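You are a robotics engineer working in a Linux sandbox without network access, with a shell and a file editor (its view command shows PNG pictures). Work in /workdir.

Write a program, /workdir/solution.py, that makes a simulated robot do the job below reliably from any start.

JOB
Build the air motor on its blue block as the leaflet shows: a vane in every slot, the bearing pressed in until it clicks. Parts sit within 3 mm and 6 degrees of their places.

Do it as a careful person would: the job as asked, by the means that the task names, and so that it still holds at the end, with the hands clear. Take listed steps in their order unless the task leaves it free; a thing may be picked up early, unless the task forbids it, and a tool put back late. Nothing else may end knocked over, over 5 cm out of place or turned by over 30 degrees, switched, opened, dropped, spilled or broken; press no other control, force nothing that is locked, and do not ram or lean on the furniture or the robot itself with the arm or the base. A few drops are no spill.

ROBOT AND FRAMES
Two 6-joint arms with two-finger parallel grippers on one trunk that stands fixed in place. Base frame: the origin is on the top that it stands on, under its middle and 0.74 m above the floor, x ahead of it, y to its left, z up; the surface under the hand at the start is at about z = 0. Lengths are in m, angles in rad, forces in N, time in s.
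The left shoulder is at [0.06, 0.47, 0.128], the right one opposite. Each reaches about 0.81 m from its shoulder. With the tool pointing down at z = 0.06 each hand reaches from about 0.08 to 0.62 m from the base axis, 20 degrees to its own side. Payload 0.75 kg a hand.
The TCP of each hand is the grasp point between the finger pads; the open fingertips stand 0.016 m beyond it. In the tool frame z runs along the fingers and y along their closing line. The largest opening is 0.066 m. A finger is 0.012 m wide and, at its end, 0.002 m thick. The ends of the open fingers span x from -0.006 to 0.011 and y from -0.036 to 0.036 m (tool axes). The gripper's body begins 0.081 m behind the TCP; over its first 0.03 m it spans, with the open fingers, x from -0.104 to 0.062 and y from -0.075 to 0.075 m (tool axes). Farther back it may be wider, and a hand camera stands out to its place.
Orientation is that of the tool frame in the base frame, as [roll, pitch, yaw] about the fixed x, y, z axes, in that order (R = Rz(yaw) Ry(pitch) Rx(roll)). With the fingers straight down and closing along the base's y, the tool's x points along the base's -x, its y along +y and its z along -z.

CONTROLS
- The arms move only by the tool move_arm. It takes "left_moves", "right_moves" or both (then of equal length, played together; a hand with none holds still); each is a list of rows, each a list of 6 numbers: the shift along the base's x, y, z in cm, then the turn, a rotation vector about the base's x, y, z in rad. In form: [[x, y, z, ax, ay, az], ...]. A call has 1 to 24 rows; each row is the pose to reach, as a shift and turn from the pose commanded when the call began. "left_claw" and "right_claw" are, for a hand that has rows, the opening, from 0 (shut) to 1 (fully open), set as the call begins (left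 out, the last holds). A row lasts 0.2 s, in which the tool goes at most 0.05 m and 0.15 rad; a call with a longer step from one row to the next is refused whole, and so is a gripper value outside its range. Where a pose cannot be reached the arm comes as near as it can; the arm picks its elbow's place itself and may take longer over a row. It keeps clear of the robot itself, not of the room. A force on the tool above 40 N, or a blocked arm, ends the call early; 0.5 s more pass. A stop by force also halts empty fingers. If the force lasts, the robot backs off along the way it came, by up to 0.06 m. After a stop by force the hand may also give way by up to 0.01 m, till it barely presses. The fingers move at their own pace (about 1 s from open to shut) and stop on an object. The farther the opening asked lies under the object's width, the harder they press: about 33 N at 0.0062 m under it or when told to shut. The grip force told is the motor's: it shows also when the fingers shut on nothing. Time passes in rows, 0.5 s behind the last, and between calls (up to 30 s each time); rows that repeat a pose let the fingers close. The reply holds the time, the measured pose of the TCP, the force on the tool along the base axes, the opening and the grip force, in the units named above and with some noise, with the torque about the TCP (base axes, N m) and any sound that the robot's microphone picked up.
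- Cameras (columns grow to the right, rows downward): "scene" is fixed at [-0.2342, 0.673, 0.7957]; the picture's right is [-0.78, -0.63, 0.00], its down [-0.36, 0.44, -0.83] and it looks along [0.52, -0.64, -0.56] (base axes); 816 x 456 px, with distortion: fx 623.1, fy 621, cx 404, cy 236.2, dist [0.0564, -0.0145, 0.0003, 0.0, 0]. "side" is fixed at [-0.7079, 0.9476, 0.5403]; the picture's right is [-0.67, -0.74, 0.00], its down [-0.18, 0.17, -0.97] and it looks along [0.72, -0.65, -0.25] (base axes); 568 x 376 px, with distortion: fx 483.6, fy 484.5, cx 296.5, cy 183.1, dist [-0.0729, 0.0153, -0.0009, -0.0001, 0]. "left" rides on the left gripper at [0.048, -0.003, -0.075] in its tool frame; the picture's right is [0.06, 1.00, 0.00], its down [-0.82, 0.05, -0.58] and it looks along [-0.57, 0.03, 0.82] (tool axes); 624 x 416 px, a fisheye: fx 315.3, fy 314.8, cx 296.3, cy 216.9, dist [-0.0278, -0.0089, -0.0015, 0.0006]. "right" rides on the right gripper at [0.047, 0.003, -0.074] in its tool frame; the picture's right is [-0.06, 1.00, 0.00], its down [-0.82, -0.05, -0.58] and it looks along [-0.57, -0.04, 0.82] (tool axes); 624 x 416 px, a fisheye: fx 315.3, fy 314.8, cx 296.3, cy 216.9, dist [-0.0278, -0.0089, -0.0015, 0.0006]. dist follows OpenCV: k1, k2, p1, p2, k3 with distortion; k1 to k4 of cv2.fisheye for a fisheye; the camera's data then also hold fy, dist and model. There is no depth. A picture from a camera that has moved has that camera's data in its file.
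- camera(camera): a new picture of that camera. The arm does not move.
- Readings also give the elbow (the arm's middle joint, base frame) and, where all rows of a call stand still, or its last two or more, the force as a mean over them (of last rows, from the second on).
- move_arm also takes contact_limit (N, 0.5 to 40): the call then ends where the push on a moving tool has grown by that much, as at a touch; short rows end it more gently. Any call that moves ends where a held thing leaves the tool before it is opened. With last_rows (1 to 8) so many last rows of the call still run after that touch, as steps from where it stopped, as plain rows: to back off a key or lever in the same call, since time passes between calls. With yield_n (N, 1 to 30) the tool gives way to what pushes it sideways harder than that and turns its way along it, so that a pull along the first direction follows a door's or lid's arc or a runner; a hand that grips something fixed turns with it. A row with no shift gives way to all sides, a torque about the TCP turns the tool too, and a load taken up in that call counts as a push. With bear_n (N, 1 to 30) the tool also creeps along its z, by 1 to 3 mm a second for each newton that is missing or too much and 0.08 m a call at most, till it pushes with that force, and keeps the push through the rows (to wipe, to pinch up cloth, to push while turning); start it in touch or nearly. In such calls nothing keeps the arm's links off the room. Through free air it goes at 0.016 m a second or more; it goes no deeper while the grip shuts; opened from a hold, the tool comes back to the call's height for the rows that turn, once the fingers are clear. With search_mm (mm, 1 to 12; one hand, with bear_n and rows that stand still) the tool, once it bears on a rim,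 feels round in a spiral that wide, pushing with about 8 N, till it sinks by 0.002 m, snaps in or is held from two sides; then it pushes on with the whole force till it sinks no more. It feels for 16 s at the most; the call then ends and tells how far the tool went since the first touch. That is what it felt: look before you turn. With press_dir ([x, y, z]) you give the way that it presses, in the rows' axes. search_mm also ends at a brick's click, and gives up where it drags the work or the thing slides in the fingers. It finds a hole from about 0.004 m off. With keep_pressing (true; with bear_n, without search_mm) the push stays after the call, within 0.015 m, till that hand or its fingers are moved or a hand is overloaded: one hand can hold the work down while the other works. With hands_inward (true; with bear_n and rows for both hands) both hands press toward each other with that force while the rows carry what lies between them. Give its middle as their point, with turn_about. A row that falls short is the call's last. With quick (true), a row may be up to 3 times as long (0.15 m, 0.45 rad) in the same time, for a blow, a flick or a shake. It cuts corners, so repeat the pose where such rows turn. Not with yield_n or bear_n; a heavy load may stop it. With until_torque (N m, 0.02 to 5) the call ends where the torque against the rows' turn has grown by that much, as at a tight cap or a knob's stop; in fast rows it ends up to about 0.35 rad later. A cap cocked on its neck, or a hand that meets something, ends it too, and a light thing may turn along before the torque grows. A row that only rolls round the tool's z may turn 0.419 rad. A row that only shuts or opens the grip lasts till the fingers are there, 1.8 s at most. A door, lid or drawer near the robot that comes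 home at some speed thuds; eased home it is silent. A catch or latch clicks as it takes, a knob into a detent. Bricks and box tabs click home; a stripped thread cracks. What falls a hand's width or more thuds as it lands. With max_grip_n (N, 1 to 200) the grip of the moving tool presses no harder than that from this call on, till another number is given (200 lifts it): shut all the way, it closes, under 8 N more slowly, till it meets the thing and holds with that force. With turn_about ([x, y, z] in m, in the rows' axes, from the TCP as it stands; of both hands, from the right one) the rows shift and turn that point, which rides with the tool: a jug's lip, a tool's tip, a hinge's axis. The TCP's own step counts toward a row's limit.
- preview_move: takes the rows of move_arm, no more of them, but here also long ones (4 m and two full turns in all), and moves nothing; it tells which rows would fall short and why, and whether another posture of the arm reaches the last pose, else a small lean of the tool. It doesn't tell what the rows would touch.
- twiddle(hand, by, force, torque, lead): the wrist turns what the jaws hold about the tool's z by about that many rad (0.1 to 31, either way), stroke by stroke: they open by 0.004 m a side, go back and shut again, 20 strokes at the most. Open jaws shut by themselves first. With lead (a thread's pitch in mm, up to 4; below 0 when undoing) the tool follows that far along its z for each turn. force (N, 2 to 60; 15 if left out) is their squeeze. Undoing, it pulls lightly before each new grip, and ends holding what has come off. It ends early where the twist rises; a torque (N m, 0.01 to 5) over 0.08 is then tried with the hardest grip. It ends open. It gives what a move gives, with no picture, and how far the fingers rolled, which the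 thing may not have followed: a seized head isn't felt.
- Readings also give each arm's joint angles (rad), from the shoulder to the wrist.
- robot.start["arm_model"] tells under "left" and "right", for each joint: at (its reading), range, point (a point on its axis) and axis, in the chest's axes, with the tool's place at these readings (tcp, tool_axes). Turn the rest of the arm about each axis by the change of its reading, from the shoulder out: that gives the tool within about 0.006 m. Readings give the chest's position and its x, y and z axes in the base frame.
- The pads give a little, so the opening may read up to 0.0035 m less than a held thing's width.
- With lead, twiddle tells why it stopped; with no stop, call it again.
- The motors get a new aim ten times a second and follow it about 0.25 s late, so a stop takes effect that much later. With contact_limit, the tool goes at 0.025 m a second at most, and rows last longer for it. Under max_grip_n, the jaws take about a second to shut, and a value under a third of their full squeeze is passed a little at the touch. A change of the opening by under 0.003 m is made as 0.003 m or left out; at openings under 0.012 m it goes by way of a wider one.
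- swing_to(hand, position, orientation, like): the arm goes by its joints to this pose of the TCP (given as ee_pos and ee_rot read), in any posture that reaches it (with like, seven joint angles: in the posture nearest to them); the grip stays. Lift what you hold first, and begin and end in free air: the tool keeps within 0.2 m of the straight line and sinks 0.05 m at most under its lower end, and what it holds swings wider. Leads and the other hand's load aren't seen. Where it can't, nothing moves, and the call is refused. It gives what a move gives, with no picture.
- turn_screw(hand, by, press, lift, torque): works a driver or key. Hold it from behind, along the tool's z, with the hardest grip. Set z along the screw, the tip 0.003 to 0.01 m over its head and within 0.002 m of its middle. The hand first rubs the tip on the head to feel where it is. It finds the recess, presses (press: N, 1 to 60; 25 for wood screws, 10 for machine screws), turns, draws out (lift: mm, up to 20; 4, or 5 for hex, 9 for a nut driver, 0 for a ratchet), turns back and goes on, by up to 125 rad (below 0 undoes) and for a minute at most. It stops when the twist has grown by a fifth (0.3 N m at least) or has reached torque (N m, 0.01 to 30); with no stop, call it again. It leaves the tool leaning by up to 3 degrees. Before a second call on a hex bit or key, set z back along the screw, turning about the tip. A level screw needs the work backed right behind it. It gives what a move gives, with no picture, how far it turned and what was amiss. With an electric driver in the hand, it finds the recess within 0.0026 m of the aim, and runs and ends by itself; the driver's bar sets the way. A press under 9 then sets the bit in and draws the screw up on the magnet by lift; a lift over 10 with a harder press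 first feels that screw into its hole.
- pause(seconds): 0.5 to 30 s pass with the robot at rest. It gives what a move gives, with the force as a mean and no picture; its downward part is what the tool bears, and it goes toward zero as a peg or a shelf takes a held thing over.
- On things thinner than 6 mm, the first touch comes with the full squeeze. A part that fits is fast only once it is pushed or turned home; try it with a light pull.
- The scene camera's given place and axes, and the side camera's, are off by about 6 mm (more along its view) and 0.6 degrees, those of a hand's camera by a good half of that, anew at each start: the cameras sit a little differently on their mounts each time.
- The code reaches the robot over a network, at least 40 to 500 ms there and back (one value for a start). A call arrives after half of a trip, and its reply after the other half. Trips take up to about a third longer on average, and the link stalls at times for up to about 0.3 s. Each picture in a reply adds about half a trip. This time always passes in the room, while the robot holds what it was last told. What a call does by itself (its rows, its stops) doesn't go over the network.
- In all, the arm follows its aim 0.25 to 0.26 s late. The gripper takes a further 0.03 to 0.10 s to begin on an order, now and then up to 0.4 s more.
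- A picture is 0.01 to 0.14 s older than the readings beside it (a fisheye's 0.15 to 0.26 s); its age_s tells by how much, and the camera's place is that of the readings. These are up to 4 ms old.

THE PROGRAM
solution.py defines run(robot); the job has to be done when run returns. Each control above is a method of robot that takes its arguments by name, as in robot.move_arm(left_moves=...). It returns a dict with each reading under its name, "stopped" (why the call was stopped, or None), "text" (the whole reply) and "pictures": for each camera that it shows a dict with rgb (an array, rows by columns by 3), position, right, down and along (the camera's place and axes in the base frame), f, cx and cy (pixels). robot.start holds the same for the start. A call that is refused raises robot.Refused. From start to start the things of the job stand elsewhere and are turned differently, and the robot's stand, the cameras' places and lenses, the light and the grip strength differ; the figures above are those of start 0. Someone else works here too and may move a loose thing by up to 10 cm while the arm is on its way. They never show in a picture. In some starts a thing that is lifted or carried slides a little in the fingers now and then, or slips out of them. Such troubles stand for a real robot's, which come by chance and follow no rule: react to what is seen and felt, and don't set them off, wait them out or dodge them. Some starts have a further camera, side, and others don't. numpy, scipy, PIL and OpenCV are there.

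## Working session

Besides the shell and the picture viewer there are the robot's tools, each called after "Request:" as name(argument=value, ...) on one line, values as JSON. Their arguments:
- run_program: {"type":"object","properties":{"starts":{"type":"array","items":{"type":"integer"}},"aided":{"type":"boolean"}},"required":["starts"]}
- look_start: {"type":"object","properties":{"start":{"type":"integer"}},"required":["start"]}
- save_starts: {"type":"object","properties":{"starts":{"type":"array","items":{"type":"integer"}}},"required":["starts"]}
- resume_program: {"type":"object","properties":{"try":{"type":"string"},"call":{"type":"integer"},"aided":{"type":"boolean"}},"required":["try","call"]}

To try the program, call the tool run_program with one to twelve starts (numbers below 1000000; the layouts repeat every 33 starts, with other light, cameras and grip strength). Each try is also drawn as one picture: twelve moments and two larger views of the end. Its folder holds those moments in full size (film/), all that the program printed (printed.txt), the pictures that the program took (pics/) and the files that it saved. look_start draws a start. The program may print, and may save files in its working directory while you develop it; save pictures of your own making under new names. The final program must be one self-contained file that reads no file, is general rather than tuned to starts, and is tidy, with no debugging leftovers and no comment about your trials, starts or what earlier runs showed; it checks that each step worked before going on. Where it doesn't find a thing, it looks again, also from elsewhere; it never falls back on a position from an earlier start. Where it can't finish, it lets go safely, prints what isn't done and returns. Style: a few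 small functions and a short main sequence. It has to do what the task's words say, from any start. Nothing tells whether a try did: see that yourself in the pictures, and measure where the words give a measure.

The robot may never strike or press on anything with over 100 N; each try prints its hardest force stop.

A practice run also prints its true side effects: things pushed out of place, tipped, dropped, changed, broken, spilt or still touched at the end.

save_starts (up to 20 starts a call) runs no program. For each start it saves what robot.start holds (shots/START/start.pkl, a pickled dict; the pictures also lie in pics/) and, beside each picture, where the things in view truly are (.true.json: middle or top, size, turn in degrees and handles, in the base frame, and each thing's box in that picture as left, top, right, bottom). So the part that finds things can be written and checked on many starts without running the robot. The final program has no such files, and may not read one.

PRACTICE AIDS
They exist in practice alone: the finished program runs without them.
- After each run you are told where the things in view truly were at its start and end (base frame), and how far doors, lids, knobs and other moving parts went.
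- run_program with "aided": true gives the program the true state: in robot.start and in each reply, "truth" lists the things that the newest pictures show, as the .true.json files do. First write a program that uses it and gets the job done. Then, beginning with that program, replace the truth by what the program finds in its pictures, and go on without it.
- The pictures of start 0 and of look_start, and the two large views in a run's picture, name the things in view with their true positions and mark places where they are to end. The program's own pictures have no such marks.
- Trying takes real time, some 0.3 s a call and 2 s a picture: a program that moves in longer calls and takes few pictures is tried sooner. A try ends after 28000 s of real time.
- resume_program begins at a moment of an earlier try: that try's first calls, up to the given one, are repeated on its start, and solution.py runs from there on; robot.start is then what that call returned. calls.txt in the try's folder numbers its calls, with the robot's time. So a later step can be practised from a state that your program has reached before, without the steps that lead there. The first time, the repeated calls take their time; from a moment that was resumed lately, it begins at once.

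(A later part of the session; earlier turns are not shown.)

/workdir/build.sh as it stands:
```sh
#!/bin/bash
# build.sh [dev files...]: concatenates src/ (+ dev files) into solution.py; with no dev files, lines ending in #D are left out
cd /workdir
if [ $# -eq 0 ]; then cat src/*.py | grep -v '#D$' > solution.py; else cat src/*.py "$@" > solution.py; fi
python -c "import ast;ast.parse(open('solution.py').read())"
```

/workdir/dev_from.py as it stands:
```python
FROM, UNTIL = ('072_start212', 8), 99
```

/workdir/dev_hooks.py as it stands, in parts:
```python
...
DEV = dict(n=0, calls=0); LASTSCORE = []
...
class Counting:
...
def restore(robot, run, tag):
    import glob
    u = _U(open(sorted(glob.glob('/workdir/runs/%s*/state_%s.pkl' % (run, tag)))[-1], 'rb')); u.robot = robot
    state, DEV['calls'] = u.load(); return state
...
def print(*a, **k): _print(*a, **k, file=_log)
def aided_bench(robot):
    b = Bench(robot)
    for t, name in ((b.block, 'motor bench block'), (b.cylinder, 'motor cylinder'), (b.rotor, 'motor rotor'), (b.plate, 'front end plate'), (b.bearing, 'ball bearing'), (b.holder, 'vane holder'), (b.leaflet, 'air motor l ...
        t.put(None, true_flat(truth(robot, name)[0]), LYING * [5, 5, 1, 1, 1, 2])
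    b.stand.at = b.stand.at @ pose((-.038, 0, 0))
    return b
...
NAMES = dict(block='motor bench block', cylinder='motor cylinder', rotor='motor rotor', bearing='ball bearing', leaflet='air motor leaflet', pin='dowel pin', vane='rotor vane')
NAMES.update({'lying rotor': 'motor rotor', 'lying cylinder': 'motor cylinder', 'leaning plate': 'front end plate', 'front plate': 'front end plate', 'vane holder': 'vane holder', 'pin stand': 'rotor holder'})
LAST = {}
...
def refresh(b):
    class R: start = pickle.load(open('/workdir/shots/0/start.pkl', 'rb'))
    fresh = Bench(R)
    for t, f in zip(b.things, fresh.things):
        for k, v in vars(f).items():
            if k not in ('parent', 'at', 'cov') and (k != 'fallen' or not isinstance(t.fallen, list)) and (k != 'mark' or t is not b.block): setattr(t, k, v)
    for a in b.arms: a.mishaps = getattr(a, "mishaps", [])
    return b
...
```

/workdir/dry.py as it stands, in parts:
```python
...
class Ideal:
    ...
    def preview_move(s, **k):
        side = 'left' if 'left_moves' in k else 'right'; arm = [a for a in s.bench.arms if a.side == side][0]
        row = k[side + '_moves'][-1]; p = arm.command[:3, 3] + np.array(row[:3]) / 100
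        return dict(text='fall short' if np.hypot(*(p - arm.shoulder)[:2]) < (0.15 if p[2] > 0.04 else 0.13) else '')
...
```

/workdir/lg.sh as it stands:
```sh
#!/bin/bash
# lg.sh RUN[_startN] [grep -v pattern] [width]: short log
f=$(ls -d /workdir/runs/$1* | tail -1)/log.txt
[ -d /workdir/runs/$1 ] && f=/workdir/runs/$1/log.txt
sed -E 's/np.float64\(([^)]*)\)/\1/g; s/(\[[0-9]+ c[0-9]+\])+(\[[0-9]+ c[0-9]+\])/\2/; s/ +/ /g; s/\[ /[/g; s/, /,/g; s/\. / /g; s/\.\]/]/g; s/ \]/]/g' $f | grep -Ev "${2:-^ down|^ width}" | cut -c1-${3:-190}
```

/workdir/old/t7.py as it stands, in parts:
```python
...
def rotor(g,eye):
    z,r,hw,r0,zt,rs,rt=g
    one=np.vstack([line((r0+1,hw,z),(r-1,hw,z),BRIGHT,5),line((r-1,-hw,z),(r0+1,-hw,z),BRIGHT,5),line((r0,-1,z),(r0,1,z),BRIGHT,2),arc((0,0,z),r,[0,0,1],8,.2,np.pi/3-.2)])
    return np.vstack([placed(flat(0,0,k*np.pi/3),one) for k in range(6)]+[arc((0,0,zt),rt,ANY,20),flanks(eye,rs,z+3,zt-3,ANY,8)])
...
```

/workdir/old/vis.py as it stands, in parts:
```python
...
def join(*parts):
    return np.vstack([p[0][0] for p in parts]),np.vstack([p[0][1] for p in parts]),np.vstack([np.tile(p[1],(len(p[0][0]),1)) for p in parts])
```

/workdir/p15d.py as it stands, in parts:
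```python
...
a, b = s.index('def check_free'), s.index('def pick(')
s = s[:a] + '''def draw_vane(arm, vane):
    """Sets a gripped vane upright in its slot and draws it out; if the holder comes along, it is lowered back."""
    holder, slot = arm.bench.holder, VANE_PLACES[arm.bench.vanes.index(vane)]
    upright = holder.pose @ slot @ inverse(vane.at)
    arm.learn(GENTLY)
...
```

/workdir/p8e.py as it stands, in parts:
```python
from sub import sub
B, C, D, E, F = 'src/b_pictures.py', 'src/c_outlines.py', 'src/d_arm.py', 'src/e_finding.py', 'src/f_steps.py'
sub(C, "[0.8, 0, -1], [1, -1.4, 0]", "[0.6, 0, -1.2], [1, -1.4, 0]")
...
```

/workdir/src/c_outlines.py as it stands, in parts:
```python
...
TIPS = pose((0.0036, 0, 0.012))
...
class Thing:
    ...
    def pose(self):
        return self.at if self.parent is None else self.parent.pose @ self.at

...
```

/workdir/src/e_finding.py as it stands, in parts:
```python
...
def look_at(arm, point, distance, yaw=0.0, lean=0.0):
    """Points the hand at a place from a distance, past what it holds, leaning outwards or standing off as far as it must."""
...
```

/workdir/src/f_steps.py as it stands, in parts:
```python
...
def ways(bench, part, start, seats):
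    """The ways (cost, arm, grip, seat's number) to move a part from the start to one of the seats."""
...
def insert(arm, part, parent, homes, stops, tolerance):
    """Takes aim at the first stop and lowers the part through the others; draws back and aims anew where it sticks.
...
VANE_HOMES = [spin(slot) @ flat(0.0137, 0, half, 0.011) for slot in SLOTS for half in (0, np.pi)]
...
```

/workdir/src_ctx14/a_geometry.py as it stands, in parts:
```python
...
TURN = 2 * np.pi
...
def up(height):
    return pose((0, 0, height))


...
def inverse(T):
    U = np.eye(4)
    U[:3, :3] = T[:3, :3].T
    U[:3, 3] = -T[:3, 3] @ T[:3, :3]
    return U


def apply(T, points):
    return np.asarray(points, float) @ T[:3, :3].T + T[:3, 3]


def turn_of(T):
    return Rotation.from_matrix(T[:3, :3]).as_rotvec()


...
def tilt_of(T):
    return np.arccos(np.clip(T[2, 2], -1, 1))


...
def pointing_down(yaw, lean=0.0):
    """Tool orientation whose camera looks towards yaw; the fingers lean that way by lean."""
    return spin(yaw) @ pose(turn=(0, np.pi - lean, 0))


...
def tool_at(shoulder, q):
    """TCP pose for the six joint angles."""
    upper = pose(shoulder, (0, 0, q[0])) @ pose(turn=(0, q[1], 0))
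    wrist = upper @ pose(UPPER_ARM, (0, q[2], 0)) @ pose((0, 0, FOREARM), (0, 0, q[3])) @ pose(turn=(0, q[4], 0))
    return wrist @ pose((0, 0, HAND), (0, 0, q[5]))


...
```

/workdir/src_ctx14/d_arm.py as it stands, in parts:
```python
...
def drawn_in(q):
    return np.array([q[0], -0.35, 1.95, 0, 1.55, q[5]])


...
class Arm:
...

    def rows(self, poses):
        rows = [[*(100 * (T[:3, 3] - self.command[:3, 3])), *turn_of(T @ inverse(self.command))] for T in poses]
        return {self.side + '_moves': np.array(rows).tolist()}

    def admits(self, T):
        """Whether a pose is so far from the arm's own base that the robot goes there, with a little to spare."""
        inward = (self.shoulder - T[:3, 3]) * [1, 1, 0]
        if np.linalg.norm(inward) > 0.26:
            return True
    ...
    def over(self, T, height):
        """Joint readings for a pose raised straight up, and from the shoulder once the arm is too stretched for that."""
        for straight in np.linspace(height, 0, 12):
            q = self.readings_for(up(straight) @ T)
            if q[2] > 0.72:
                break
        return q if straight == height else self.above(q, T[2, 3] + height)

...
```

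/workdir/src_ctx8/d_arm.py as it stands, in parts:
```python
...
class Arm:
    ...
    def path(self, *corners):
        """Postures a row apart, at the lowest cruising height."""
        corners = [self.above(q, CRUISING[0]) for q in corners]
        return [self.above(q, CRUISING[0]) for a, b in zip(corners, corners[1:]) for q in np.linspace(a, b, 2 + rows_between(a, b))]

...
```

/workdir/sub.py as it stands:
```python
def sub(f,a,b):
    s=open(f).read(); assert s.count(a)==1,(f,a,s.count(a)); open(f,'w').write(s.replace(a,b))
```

```bash
cd /workdir && cut -c1-700 runs/073*/log.txt
```

```text
 guesses vane holder [0.6, 0.83, 0.82, 0.49, 0.49, 0.49, 0.5, 0.69]
[1 c3] spot vane holder True 130 111 [-6.18 -3.55] true-off [-6. -4.] 178
aim [ 1.01 -0.43  2.32 -0.01  1.26  1.11] joints [ 1.01 -0.43  2.32 -0.01  1.26  1.11] cmd [ 0.18 -0.29  0.13] [ 0.17 -0.29  0.13]
3.766206052675422 0.13505943756509203 [ 0.31 -0.15  2.52  0.25  1.33 -2.83] right hand would fall short: row 11 (row 11: the arm would meet the robot's body; short by 0.047 m and 0.0 rad; no clear posture reaches the last pose from here)
3.7799825475247872 0.13505943756509203 [ 0.31 -0.15  2.52  0.25  1.33 -2.83] right hand would fall short: row 11 (row 11: the arm would meet the robot's body; short by 0.047 m and 0.0 rad; no clear posture reaches the last pose from here)
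2.8153667605709654 0.1622287286176152 [ 0.51 -0.21  2.52  0.28  1.22 -2.65] right hand would fall short: row 11 (row 11: the arm would meet the robot's body; short by 0.019 m and 0.0 rad; no clear posture reaches the last pose from here; it does with the tool turned by [-0.192, -0.157, 0.087] rad about the base axes)
2.8995336652254005 0.1622287286176152 [ 0.51 -0.21  2.52  0.28  1.22 -2.65] right hand would fall short: row 11 (row 11: the arm would meet the robot's body; short by 0.019 m and 0.0 rad; no clear posture reaches the last pose from here; it does with the tool turned by [-0.192, -0.157, 0.087] rad about the base axes)
2.2095163465518204 0.1914634859457087 [ 0.84 -0.32  2.54  0.15  1.01 -2.26] every row is in reach
2.250795481058642 0.1923175001558322 [ 0.72 -0.24  2.49  0.25  1.1  -2.43] every row is in reach
```

```bash
cd /workdir && ./lg.sh 071_start47 'xxxx' 200 | grep 'plan vane right' | head -3; cat > dev_prev3.py <<'EOF'
def run(robot):
    robot = Counting(robot); b = aided_bench(robot); arm = b.arms[0]
    def ok(T):
        down = [arm.over(T, height) for height in (0.1, 0)]
        if np.isnan(down).any(): return '?'
        way = [*np.linspace(drawn_in(arm.aim), drawn_in(down[0]), 6), *np.linspace(drawn_in(down[0]), down[0], 4), down[1]]
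        t = robot.preview_move(**arm.rows([tool_at(arm.shoulder, q) for q in way]))['text']
        return '.' if 'fall short' not in t else '#' if 'body' in t else 'j'
    print(arm.shoulder)
    cases = [(yaw, lean) for yaw in (0, np.pi) for lean in (-0.3, 0, 0.3, 0.6)]
    print(cases)
    for y in np.arange(0.16, 0.05, -0.02):
        print('%.2f' % y, '  '.join(''.join(ok(pose([arm.shoulder[0] + x, arm.shoulder[1] + y, 0.042]) @ pointing_down(yaw - 0.09, lean) @ inverse(TIPS)) for x in np.arange(0.06, 0.21, 0.02)) for yaw, lean in cases))
EOF
./build.sh dev_hooks.py dev_from.py dev_prev3.py
```

```text
plan vane right 2.8 lean 0.45 [0.47 -0.18 2.47 0.25 1.26 -2.66] [1.21 -0.08 2.15 -0.02 0.64 0.09]
plan vane right 2.2 lean 0.15 [0.78 -0.29 2.51 0.14 1.04 -2.32] [1.1 0.15 1.79 0.15 1.15 -1.14]
plan vane right 1.98 lean 0.15 [1.12 -0.29 2.51 -0.18 0.89 1.34] [1.3 0.16 1.78 -0.15 1.16 1.27]
```

Request:
run_program(starts=[212], aided=true)

```text
start 212: the program ran to its end; ended at 109 s after 384 calls; force stops 0; side effects: none; picture: runs/074_start212/film.png
truly, at the start (base frame, m): motor bench block middle [0.208, -0.092, 0.017], turned -172.0 degrees; motor cylinder middle [0.176, 0.033, 0.023], turned 77.0 degrees; dowel pin middle [0.304, 0.103, 0.039], turned -85.0 degrees; motor rotor middle [0.392, 0.083, 0.042], turned -136.0 degrees; rotor vane middle [0.182, -0.2, 0.028], turned -5.0 degrees; rotor vane middle [0.179, -0.236, 0.028], turned -5.0 degrees; rotor vane middle [0.176, -0.272, 0.028], turned -5.0 degrees; rotor vane middle [0.174, -0.308, 0.028], turned -5.0 degrees; rotor vane middle [0.171, -0.344, 0.028], turned -5.0 degrees; rotor vane middle [0.168, -0.379, 0.028], turned -5.0 degrees; front end plate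 middle [0.327, -0.25, 0.006], turned -93.0 degrees; ball bearing middle [0.254, -0.254, 0.004], turned 147.0 degrees; vane holder middle [0.175, -0.29, 0.009], turned -95.0 degrees; air motor leaflet middle [0.546, -0.114, 0.133], turned -93.0 degrees; rotor holder middle [0.3, 0.14, 0.01], turned -85.0 degrees; fuse stand middle [0.225, 0.79, 0.007], turned 0.0 degrees
truly, at the end (base frame, m): motor bench block middle [0.208, -0.092, 0.017], turned -172.0 degrees; motor cylinder middle [0.176, 0.033, 0.023], turned 77.0 degrees; dowel pin middle [0.304, 0.103, 0.039], turned -85.0 degrees; motor rotor middle [0.392, 0.083, 0.042], turned -136.0 degrees; rotor vane middle [0.182, -0.2, 0.028], turned -5.0 degrees; rotor vane middle [0.179, -0.236, 0.028], turned -5.0 degrees; rotor vane middle [0.176, -0.272, 0.028], turned -5.0 degrees; rotor vane middle [0.174, -0.308, 0.028], turned -5.0 degrees; rotor vane middle [0.171, -0.344, 0.028], turned -5.0 degrees; rotor vane middle [0.168, -0.379, 0.028], turned -5.0 degrees; front end plate middle [0.327, -0.25, 0.006], turned -93.0 degrees; ball bearing middle [0.254, -0.254, 0.004], turned 147.0 degrees; vane holder middle [0.175, -0.29, 0.009], turned -95.0 degrees; air motor leaflet middle [0.546, -0.114, 0.133], turned -93.0 degrees; rotor holder middle [0.3, 0.14, 0.01], turned -85.0 degrees; fuse stand middle [0.225, 0.79, 0.007], turned 0.0 degrees
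```

```bash
cd /workdir && cut -c1-300 runs/074*/log.txt
```

```text
[ 0.06 -0.47  0.13]
[(0, -0.3), (0, 0), (0, 0.3), (0, 0.6), (3.141592653589793, -0.3), (3.141592653589793, 0), (3.141592653589793, 0.3), (3.141592653589793, 0.6)]
0.16 ........  ........  ........  #.......  ........  ........  ........  ........
0.14 #.......  ##......  ###.....  ####....  ###.....  ##......  ##......  #.......
0.12 ###.....  ###.....  ####....  #####...  ####....  ###.....  ###.....  ##......
0.10 ###.....  ####....  ####....  ######..  #####...  ####....  ###.....  ###.....
0.08 ###.....  ####....  ####....  ######..  #####...  ####....  ####....  ###.....
0.06 ####....  ####....  ####....  ######..  #####...  ####....  ####....  ####....
```

```bash
cd /workdir && cat > dev_prev3.py <<'EOF'
def run(robot):
    robot = Counting(robot); b = refresh(restore(robot, '072_start212', 's8')['bench']); arm = b.arms[0]; DEV['calls'] = 0
    for a in b.arms: a.reply = robot.start; a.command = a.reading; a.aim = a.joints; a.parked = False
    b.holder.at = pose((.028, .016, 0)) @ b.holder.at
    look_at(arm, apply(b.holder.pose, [0, 0, .03]), .1, -1.05)
    print(arm.errors * 1e3, arm.aim)
    v = b.vanes[0]; seats = [up(0.029) @ b.rotor.pose @ home for home in VANE_HOMES]; done = set()
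    for cost, self, grip, _ in sorted(ways(b, v, v.pose, seats), key=first):
        if cost == np.inf or grip.tobytes() in done: continue
        done.add(grip.tobytes()); T = v.pose @ grip
        inward = (self.shoulder - T[:3, 3]) * [1, 1, 0]
        down = [self.over(pose(0.03 * inward) @ T, height) for height in (0.1, -0.003)]
        way = [*np.linspace(drawn_in(self.aim), drawn_in(down[0]), 6), *np.linspace(drawn_in(down[0]), down[0], 4), down[1]]
        print(round(cost, 2), -inward * 1e3, (apply(tool_at(self.shoulder, down[1]), TIPS[:3, 3]) - self.shoulder * [1, 1, 0]) * 1e3, round(np.pi - tilt_of(T), 2), down[1], robot.preview_move(**self.rows([tool_at(self.shoulder, q) for q in way]))['text'])
EOF
./build.sh dev_hooks.py dev_from.py dev_prev3.py
```

```text
(no output)
```

Request:
run_program(starts=[212], aided=true)

```text
start 212: the program ran to its end; ended at 10 s after 10 calls; force stops 0; side effects: none; picture: runs/075_start212/film.png
truly, at the start (base frame, m): motor bench block middle [0.208, -0.092, 0.017], turned -172.0 degrees; motor cylinder middle [0.176, 0.033, 0.023], turned 77.0 degrees; dowel pin middle [0.304, 0.103, 0.039], turned -85.0 degrees; motor rotor middle [0.392, 0.083, 0.042], turned -136.0 degrees; rotor vane middle [0.182, -0.2, 0.028], turned -5.0 degrees; rotor vane middle [0.179, -0.236, 0.028], turned -5.0 degrees; rotor vane middle [0.176, -0.272, 0.028], turned -5.0 degrees; rotor vane middle [0.174, -0.308, 0.028], turned -5.0 degrees; rotor vane middle [0.171, -0.344, 0.028], turned -5.0 degrees; rotor vane middle [0.168, -0.379, 0.028], turned -5.0 degrees; front end plate middle [0.327, -0.25, 0.006], turned -93.0 degrees; ball bearing middle [0.254, -0.254, 0.004], turned 147.0 degrees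; vane holder middle [0.175, -0.29, 0.009], turned -95.0 degrees; air motor leaflet middle [0.546, -0.114, 0.133], turned -93.0 degrees; rotor holder middle [0.3, 0.14, 0.01], turned -85.0 degrees; fuse stand middle [0.225, 0.79, 0.007], turned 0.0 degrees
truly, at the end (base frame, m): motor bench block middle [0.208, -0.092, 0.017], turned -172.0 degrees; motor cylinder middle [0.176, 0.033, 0.023], turned 77.0 degrees; dowel pin middle [0.304, 0.103, 0.039], turned -85.0 degrees; motor rotor middle [0.392, 0.083, 0.042], turned -136.0 degrees; rotor vane middle [0.182, -0.2, 0.028], turned -5.0 degrees; rotor vane middle [0.179, -0.236, 0.028], turned -5.0 degrees; rotor vane middle [0.176, -0.272, 0.028], turned -5.0 degrees; rotor vane middle [0.174, -0.308, 0.028], turned -5.0 degrees; rotor vane middle [0.171, -0.344, 0.028], turned -5.0 degrees; rotor vane middle [0.168, -0.379, 0.028], turned -5.0 degrees; front end plate middle [0.327, -0.25, 0.006], turned -93.0 degrees; ball bearing middle [0.254, -0.254, 0.004], turned 147.0 degrees; vane holder middle [0.175, -0.29, 0.009], turned -95.0 degrees; air motor leaflet middle [0.546, -0.114, 0.133], turned -93.0 degrees; fuse stand middle [0.225, 0.79, 0.007], turned 0.0 degrees; rotor holder middle [0.3, 0.14, 0.01], turned -85.0 degrees
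```

```bash
cd /workdir && cut -c1-330 runs/075*/log.txt
```

```text
[ -0.02   2.34  -4.87  -7.49  -6.68 -37.12  -1.19  -1.72  -0.67  -1.09   4.52  -3.74  -1.55  -1.88] [ 0.95 -0.33  2.24 -0.    1.24  1.1 ]
2.26 [136.96 105.78  -0.  ] [130.84 101.69  38.9 ] 0.15 [ 0.55 -0.36  2.58  0.11  1.06 -2.52] right hand would fall short: row 6, 7, 8, 9, 10, 11 (row 6: joint 6 at its end (1 is at the shoulder); short by 0.001 m and 0.75 rad; another posture of the arm reaches the last pose)
2.43 [138.83 105.61  -0.  ] [130.79 102.14  39.83] 0.3 [ 0.47 -0.25  2.51  0.18  1.15 -2.64] right hand would fall short: row 6, 7, 8, 9, 10, 11 (row 6: joint 6 at its end (1 is at the shoulder); short by 0.001 m and 0.646 rad; another posture of the arm reaches the last pose)
2.86 [140.69 105.44  -0.  ] [130.84 102.49  40.74] 0.45 [ 0.4  -0.14  2.44  0.23  1.26 -2.73] right hand would fall short: row 6, 7, 8, 9, 10, 11 (row 6: joint 6 at its end (1 is at the shoulder); short by 0.001 m and 0.593 rad; another posture of the arm reaches the last pose)
3.58 [142.51 105.28  -0.  ] [130.98 102.75  41.62] 0.6 [ 0.35 -0.02  2.38  0.26  1.36 -2.79] right hand would fall short: row 6, 7, 8, 9, 10, 11 (row 6: joint 6 at its end (1 is at the shoulder); short by 0.002 m and 0.541 rad; another posture of the arm reaches the last pose)
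3.82 [130.99 106.33  -0.  ] [125.06 102.16  38.88] 0.15 [ 0.57 -0.38  2.59  0.11  1.06 -2.5 ] right hand would fall short: row 6, 7, 8, 9, 10, 11 (row 6: joint 6 at its end (1 is at the shoulder); short by 0.0 m and 0.768 rad; no clear posture reaches the last pose from here; it does with the tool turned by [-0.262, 0.035, 0.035
4.42 [144.24 105.12  -0.  ] [131.17 102.94  42.46] 0.75 [ 0.31  0.09  2.32  0.28  1.46 -2.83] right hand would fall short: row 6, 7, 8, 9, 10, 11 (row 6: joint 6 at its end (1 is at the shoulder); short by 0.0 m and 0.489 rad; another posture of the arm reaches the last pose)
4.46 [132.85 106.16  -0.  ] [125.   102.62  39.82] 0.3 [ 0.48 -0.27  2.53  0.18  1.15 -2.63] right hand would fall short: row 6, 7, 8, 9, 10, 11 (row 6: joint 6 at its end (1 is at the shoulder); short by 0.002 m and 0.663 rad; another posture of the arm reaches the last pose)
5.41 [145.85 104.98  -0.  ] [131.41 103.08  43.25] 0.9 [ 0.29  0.21  2.26  0.3   1.55 -2.87] right hand would fall short: row 6, 7, 8, 9, 10, 11 (row 6: joint 6 at its end (1 is at the shoulder); short by 0.001 m and 0.454 rad; another posture of the arm reaches the last pose)
```

```bash
cd /workdir && cat > p15g.py <<'EOF'
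import sys; sys.path.insert(0,'.')
from sub import sub
sub('src/d_arm.py', '''    def rows(self, poses):
        rows = [[*(100 * (T[:3, 3] - self.command[:3, 3])), *turn_of(T @ inverse(self.command))] for T in poses]
        return {self.side + '_moves': np.array(rows).tolist()}
''', '''    def rows(self, poses):
        """Poses as rows; a turn that passes half a round counts on."""
        rows = np.array([[*(100 * (T[:3, 3] - self.command[:3, 3])), *turn_of(T @ inverse(self.command))] for T in poses])
        for before, turn in zip(rows[:, 3:], rows[1:, 3:]):
            if np.linalg.norm(turn - before) > np.pi:
                turn *= 1 - TURN / np.linalg.norm(turn)
        return {self.side + '_moves': rows.tolist()}
''')
EOF
python p15g.py; ./build.sh dev_hooks.py dev_from.py dev_prev3.py; ./lg.sh 072_start49 'guesses' 200 | awk '/STEP press_pin/,/STEP set_rotor/' | cut -c1-150 | tail -16;  ./lg.sh 072_start199 'guesses [a-z ]*\[[^s]*$' 200 | awk '/STEP set_plate/,/STEP set_bea/' | sed 's/front plate//' | cut -c1-150
```

```text
[116 c269] push 10.0 [0.6 -0.62 6.92] [-3.56 -2.06 0.97] [-1.3,1.0,13.8] [-0 -7 0 -1 -9 5] ['pin [-1 24 56] -91/1']
[117 c271] push 12.5 [0.62 -0.6 6.92] [-3.7 -2.31 1.74] [2.3,-5.1,18.3] [0 -8 -1 -1 -10 5] ['pin [-1 24 56] -90/1']
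[118 c273] push 15.0 [0.62 -0.59 6.9] [-3.53 -2.51 0.63] [-1.1,0.7,19.7] [0 -9 -2 -0 -10 4] ['pin [-1 24 56] -91/1']
[119 c275] push 17.5 [0.72 -0.52 6.38] [-1.18 -4.34 -0.78] [0.4,-0.6,21.0] [1 -10 -3 -0 -11 4] ['pin [-1 24 55] -90/1']
STOPPED stopped in row 1 (left hand): the force on the tool passed its limit at 40 N (the readings are from after the stop); the commanded pose is now
[120 c277] push 20.0 [-0.05 1.55 3.66] [3.75 -0.97 -2] [-1.8,2.0,-0.7] [0 -10 -4 2 -11 4] ['pin [-1 24 53] -91/1']
[121 c279] push 20.0 [0.33 1.25 2.96] [1.36 -5.72 -2.8] [2.5,-5.2,20.4] [-0 -10 -4 2 -11 4] ['pin [0 24 52] -91/0']
[122 c281] push 20.0 [0.46 1.04 2.72] [0.95 -6.02 -3.23] [2.4,-3.6,21.6] [-0 -13 -1 5 -13 5] ['pin [0 24 52] -91/0']
[123 c283] push 22.5 [0.17 1.5 0.57] [-0.92 -7.25 1.94] [1.3,0.2,20.1] [-1 -16 1 9 -13 5] ['pin [-1 24 49] -91/1']
[124 c285] push 22.5 [0.6 -0.3 -0.91] [-0.57 -4.23 2.41] [-7.6,12.8,15.2] [-1 -19 8 13 -20 2] ['pin [0 24 48] -91/1']
[125 c287] push 22.5 [0.41 -0.12 -0.83] [-4.23 -1.75 2.07] [6.4,-11.3,27.3] [-2 -18 8 15 -21 -2] ['pin [0 24 48] -91/1']
[126 c289] eased [3.86 -5.32 4.95] [-21.51 -13.8 -2.45] [-2.2,4.5,-4.0] ['pin [0 24 48] -91/1']
[127 c291] eased [1.24 0.3 -0.88] [-2.2 -4.63 -2.75] [6.0,-11.3,4.1] ['pin [0 24 48] -91/1']
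 pressed pin -0.0008324846716878526 ['cyl [0 0 53] 0/0','pin [0 24 48] -91/1',[]]
CHECKPOINT s6 call 293
STEP set_rotor
STEP set_plate
[227 c550] spot  True 132 105 [-0.63 -0.01] true-off [-1 0] -1
 relay  [3.1 3.21] 2.12 [array([0.26,-0.17]),array([0.25,-0.08])]
plan  right 2.82 lean 0.0 [0.64 0.4 1.75 0.02 0.99 -1.76] [1.38 0.52 1.28 0.02 1.34 -2.15]
[228 c554] settle  [-0.2 0.3 10.9 20.6 -3.1] [(132,79)]
[229 c556] settle  [0.1 0.5 -1 5.6 5.5] [(132,78)]
[230 c559] round [0.19 -1.09 -0.26 2.47 -4.3] [(130,86)]
 width 0.0567 32.9
 held 123 91 [-0.07 -0.14 -0.25 22.33 12.56] true [1 0 0] tilt 1
 peek  123 87 [-0.04 0.13 0.22 5.81 -2.16] true [1 -0 -1] tilt 2 (13,11,array([-0.8 ,24.56,83.3]))
[235 c566] settle  [-1.2 1 8.6 3.2 -0.2] [(45,45),(45,28),(0,0),(123,85)]
[236 c568] settle  [1.6 0 -1.9 4.5 0.7] [(44,44),(41,28),(0,0),(123,95)]
[237 c570] settle  [-0.4 -0.2 0.2 0.7 -1.2] [(44,44),(45,26),(0,0),(123,93)]
[238 c572] lower  23.0 [-1.2 0.2 3.4 8.1 -0.4] 11.6 [(43,43),(41,26),(0,0),(123,57)] true [1 1 0] tilt 2
 AGAIN
 peek  123 91 [-0.06 -0.3 0.23 0.75 -5.23] true [2 0 -0] tilt 2 (13,12,array([-0.76,24.75,83.29]))
[241 c577] settle  [0.5 0.5 6.8 5.8 -5.9] [(45,45),(45,25),(0,0),(123,89)]
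[242 c579] settle  [0.4 -1.4 -4.8 8.2 2.2] [(43,43),(46,30),(0,0),(123,96)]
[243 c581] settle  [-0.8 0.8 3.3 0.7 -0.4] [(44,43),(40,26),(0,0),(123,91)]
[244 c583] lower  23.0 [-0.9 0.5 3.6 5.7 1] 8.0 [(43,43),(41,27),(0,0),(123,94)] true [1 1 -0] tilt 2
 AGAIN
 peek  123 92 [0.02 -0 0.05 0.44 -3.54] true [2 1 -0] tilt 2 (13,10,array([-0.75,24.85,83.29]))
[247 c588] settle  [-0.3 -0.8 8.2 3.7 -1.1] [(45,44),(46,30),(0,0),(123,91)]
[248 c590] settle  [1 -0.7 -0.4 1 -1.4] [(44,44),(42,24),(0,0),(123,94)]
[249 c592] settle  [-0.7 -0.1 0.8 4.2 -1.9] [(44,44),(40,29),(0,0),(123,93)]
[250 c594] lower  23.0 [-1.1 0.6 3.3 5.6 -1.3] 10.8 [(44,44),(35,25),(0,0),(123,66)] true [1 1 0] tilt 2
 AGAIN
 peek  122 91 [-0.07 -0.35 0.33 18.56 -7.97] true [2 1 -0] tilt 3 (13,12,array([-0.69,24.98,83.3]))
[253 c599] settle  [-1.6 -0.8 8.7 3.3 -2.4] [(45,44),(51,29),(0,0),(122,87)]
[254 c601] settle  [0.5 0.6 -1.6 3.7 0.1] [(46,45),(40,23),(0,0),(122,89)]
[255 c603] lower  23.0 [0.8 -0.4 0.4 3.6 -1.5] -0.1 [(42,42),(42,27),(0,0),(122,92)] true [1 0 -1] tilt 3
[256 c605] lower  16.0 [0.4 0.4 1.3 1.1 -0.2] -0.1 [(43,43),(38,22),(0,0),(116,88)] true [1 1 -1] tilt 3
[257 c607] lower  11.0 [0.3 0.6 1.2 2.3 1.1] 0.3 [(45,45),(35,21),(14,13),(117,86)] true [1 0 -1] tilt 2
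[258 c609] lower  7.0 [0.9 -0.3 -0.3 1.4 0.7] -0.8 [(46,46),(38,24),(18,18),(114,81)] true [1 1 -0] tilt 2
[259 c611] lower  3.0 [0.4 0.2 0.9 2.3 0.3] 0.6 [(48,46),(33,17),(20,17),(117,83)] true [1 1 -1] tilt 2
[260 c613] lower  -3.0 [-0.5 0.6 2.7 3.1 0.5] 8.0 [(49,48),(33,19),(22,16),(114,51)] true [1 1 -0] tilt 1
[262 c619] placed  [-0.93 -0.2 -0.34 0.13 -18.7] [(75,74),(0,0),(36,20),(22,19),(105,70)] ['cyl [0 0 53] 0/0','pin [-1 25 48] -122/1','rot [0 0 61] 0/
CHECKPOINT s16 call 619
STEP set_bearing
```

Request:
run_program(starts=[212], aided=true)

```text
start 212: the program ran to its end; ended at 10 s after 10 calls; force stops 0; side effects: none; picture: runs/076_start212/film.png
truly, at the start (base frame, m): motor bench block middle [0.208, -0.092, 0.017], turned -172.0 degrees; motor cylinder middle [0.176, 0.033, 0.023], turned 77.0 degrees; dowel pin middle [0.304, 0.103, 0.039], turned -85.0 degrees; motor rotor middle [0.392, 0.083, 0.042], turned -136.0 degrees; rotor vane middle [0.182, -0.2, 0.028], turned -5.0 degrees; rotor vane middle [0.179, -0.236, 0.028], turned -5.0 degrees; rotor vane middle [0.176, -0.272, 0.028], turned -5.0 degrees; rotor vane middle [0.174, -0.308, 0.028], turned -5.0 degrees; rotor vane middle [0.171, -0.344, 0.028], turned -5.0 degrees; rotor vane middle [0.168, -0.379, 0.028], turned -5.0 degrees; front end plate middle [0.327, -0.25, 0.006], turned -93.0 degrees; ball bearing middle [0.254, -0.254, 0.004], turned 147.0 degrees; vane holder middle [0.175, -0.29, 0.009], turned -95.0 degrees; air motor leaflet middle [0.546, -0.114, 0.133], turned -93.0 degrees; rotor holder middle [0.3, 0.14, 0.01], turned -85.0 degrees; fuse stand middle [0.225, 0.79, 0.007], turned 0.0 degrees
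truly, at the end (base frame, m): motor bench block middle [0.208, -0.092, 0.017], turned -172.0 degrees; motor cylinder middle [0.176, 0.033, 0.023], turned 77.0 degrees; dowel pin middle [0.304, 0.103, 0.039], turned -85.0 degrees; motor rotor middle [0.392, 0.083, 0.042], turned -136.0 degrees; rotor vane middle [0.182, -0.2, 0.028], turned -5.0 degrees; rotor vane middle [0.179, -0.236, 0.028], turned -5.0 degrees; rotor vane middle [0.176, -0.272, 0.028], turned -5.0 degrees; rotor vane middle [0.174, -0.308, 0.028], turned -5.0 degrees; rotor vane middle [0.171, -0.344, 0.028], turned -5.0 degrees; rotor vane middle [0.168, -0.379, 0.028], turned -5.0 degrees; front end plate middle [0.327, -0.25, 0.006], turned -93.0 degrees; ball bearing middle [0.254, -0.254, 0.004], turned 147.0 degrees; vane holder middle [0.175, -0.29, 0.009], turned -95.0 degrees; air motor leaflet middle [0.546, -0.114, 0.133], turned -93.0 degrees; fuse stand middle [0.225, 0.79, 0.007], turned 0.0 degrees; rotor holder middle [0.3, 0.14, 0.01], turned -85.0 degrees
```

```bash
cd /workdir && cut -c1-200 runs/076*/log.txt
```

```text
[ -0.02   2.34  -4.87  -7.49  -6.68 -37.12  -1.19  -1.72  -0.67  -1.09   4.52  -3.74  -1.55  -1.88] [ 0.95 -0.33  2.24 -0.    1.24  1.1 ]
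2.26 [136.96 105.78  -0.  ] [130.84 101.69  38.9 ] 0.15 [ 0.55 -0.36  2.58  0.11  1.06 -2.52] every row is in reach
2.43 [138.83 105.61  -0.  ] [130.79 102.14  39.83] 0.3 [ 0.47 -0.25  2.51  0.18  1.15 -2.64] every row is in reach
2.86 [140.69 105.44  -0.  ] [130.84 102.49  40.74] 0.45 [ 0.4  -0.14  2.44  0.23  1.26 -2.73] every row is in reach
3.58 [142.51 105.28  -0.  ] [130.98 102.75  41.62] 0.6 [ 0.35 -0.02  2.38  0.26  1.36 -2.79] every row is in reach
3.82 [130.99 106.33  -0.  ] [125.06 102.16  38.88] 0.15 [ 0.57 -0.38  2.59  0.11  1.06 -2.5 ] right hand would fall short: row 11 (row 11: the arm would meet the robot's body; short by 0.007 m and 0.0
4.42 [144.24 105.12  -0.  ] [131.17 102.94  42.46] 0.75 [ 0.31  0.09  2.32  0.28  1.46 -2.83] every row is in reach
4.46 [132.85 106.16  -0.  ] [125.   102.62  39.82] 0.3 [ 0.48 -0.27  2.53  0.18  1.15 -2.63] every row is in reach
5.41 [145.85 104.98  -0.  ] [131.41 103.08  43.25] 0.9 [ 0.29  0.21  2.26  0.3   1.55 -2.87] every row is in reach
```

```bash
cd /workdir && ls && cat from.sh build.sh && wc src/*.py
```

```text
base.py
build.sh
cal.pkl
core.py
dbg.py
dev_drag.py
dev_from.py
dev_hooks.py
dev_lost.py
dev_prev.py
dev_prev2.py
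dev_prev3.py
dev_rep.py
dev_run1.py
dev_run2.py
dev_run3.py
dev_run4.py
dev_turn.py
dev_uns.py
dev_x.py
dry.py
from.sh
lay.py
lg.sh
lib.py
mont.py
old
ov.py
ovs.py
p1.py
p10a.py
p10b.py
p13a.py
p13b.py
p13c.py
p13d.py
p13e.py
p13f.py
p13g.py
p13h.py
p14a.py
p14b.py
p14c.py
p14d.py
p15a.py
p15b.py
p15c.py
p15d.py
p15e.py
p15f.py
p15g.py
p2.py
p3.py
p4.py
p5.py
p6.py
p8a.py
p8b.py
p8c.py
p8d.py
p8e.py
p8f.py
pics
plot.py
raw.py
runs
shots
sm.sh
solution.py
src
src_ctx10
src_ctx11
src_ctx12
src_ctx13
src_ctx14
src_ctx4
src_ctx5
src_ctx6
src_ctx7
src_ctx8
src_ctx9
start0
sub.py
t10.py
t11.py
t12.py
t13.py
t14.py
t15.py
t16.py
t17.py
t18.py
t19.py
t20.py
t21.py
t22.py
t23.py
t24.py
t25.py
t26.py
t27.py
t28.py
t29.py
t30.py
t31.py
t32.py
t33.py
t40.py
t41.py
t42.py
t43.py
t44.py
t45.py
t46.py
t47.py
t48.py
t48b.py
t49.py
t50.py
t51.py
t52.py
t53.py
t54.py
t55.py
t56.py
t57.py
t58.py
t60.py
t61.py
t62.py
t63.py
t64.py
t65.py
t66.py
t70.py
t71.py
t72.py
t73.py
t74.py
t75.py
t76.py
v
#!/bin/bash
# from.sh RUN STEP [UNTIL]: dev build that resumes from checkpoint sSTEP of RUN ('' 0 = from the beginning)
cd /workdir; echo "FROM, UNTIL = ('$1', $2), ${3:-99}" > dev_from.py; ./build.sh dev_hooks.py dev_from.py
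if [ -n "$1" ]; then ls -d runs/$1*; grep -h "CHECKPOINT s$2 " runs/$1*/log.txt | sed 's/.*CHECK/CHECK/'; fi
#!/bin/bash
# build.sh [dev files...]: concatenates src/ (+ dev files) into solution.py; with no dev files, lines ending in #D are left out
cd /workdir
if [ $# -eq 0 ]; then cat src/*.py | grep -v '#D$' > solution.py; else cat src/*.py "$@" > solution.py; fi
python -c "import ast;ast.parse(open('solution.py').read())"
  115   453  3195 src/a_geometry.py
  130   918  7070 src/b_pictures.py
  304  2021 15094 src/c_outlines.py
  292  1908 15406 src/d_arm.py
  302  1917 15556 src/e_finding.py
  716  4362 34274 src/f_steps.py
 1859 11579 90595 total
```

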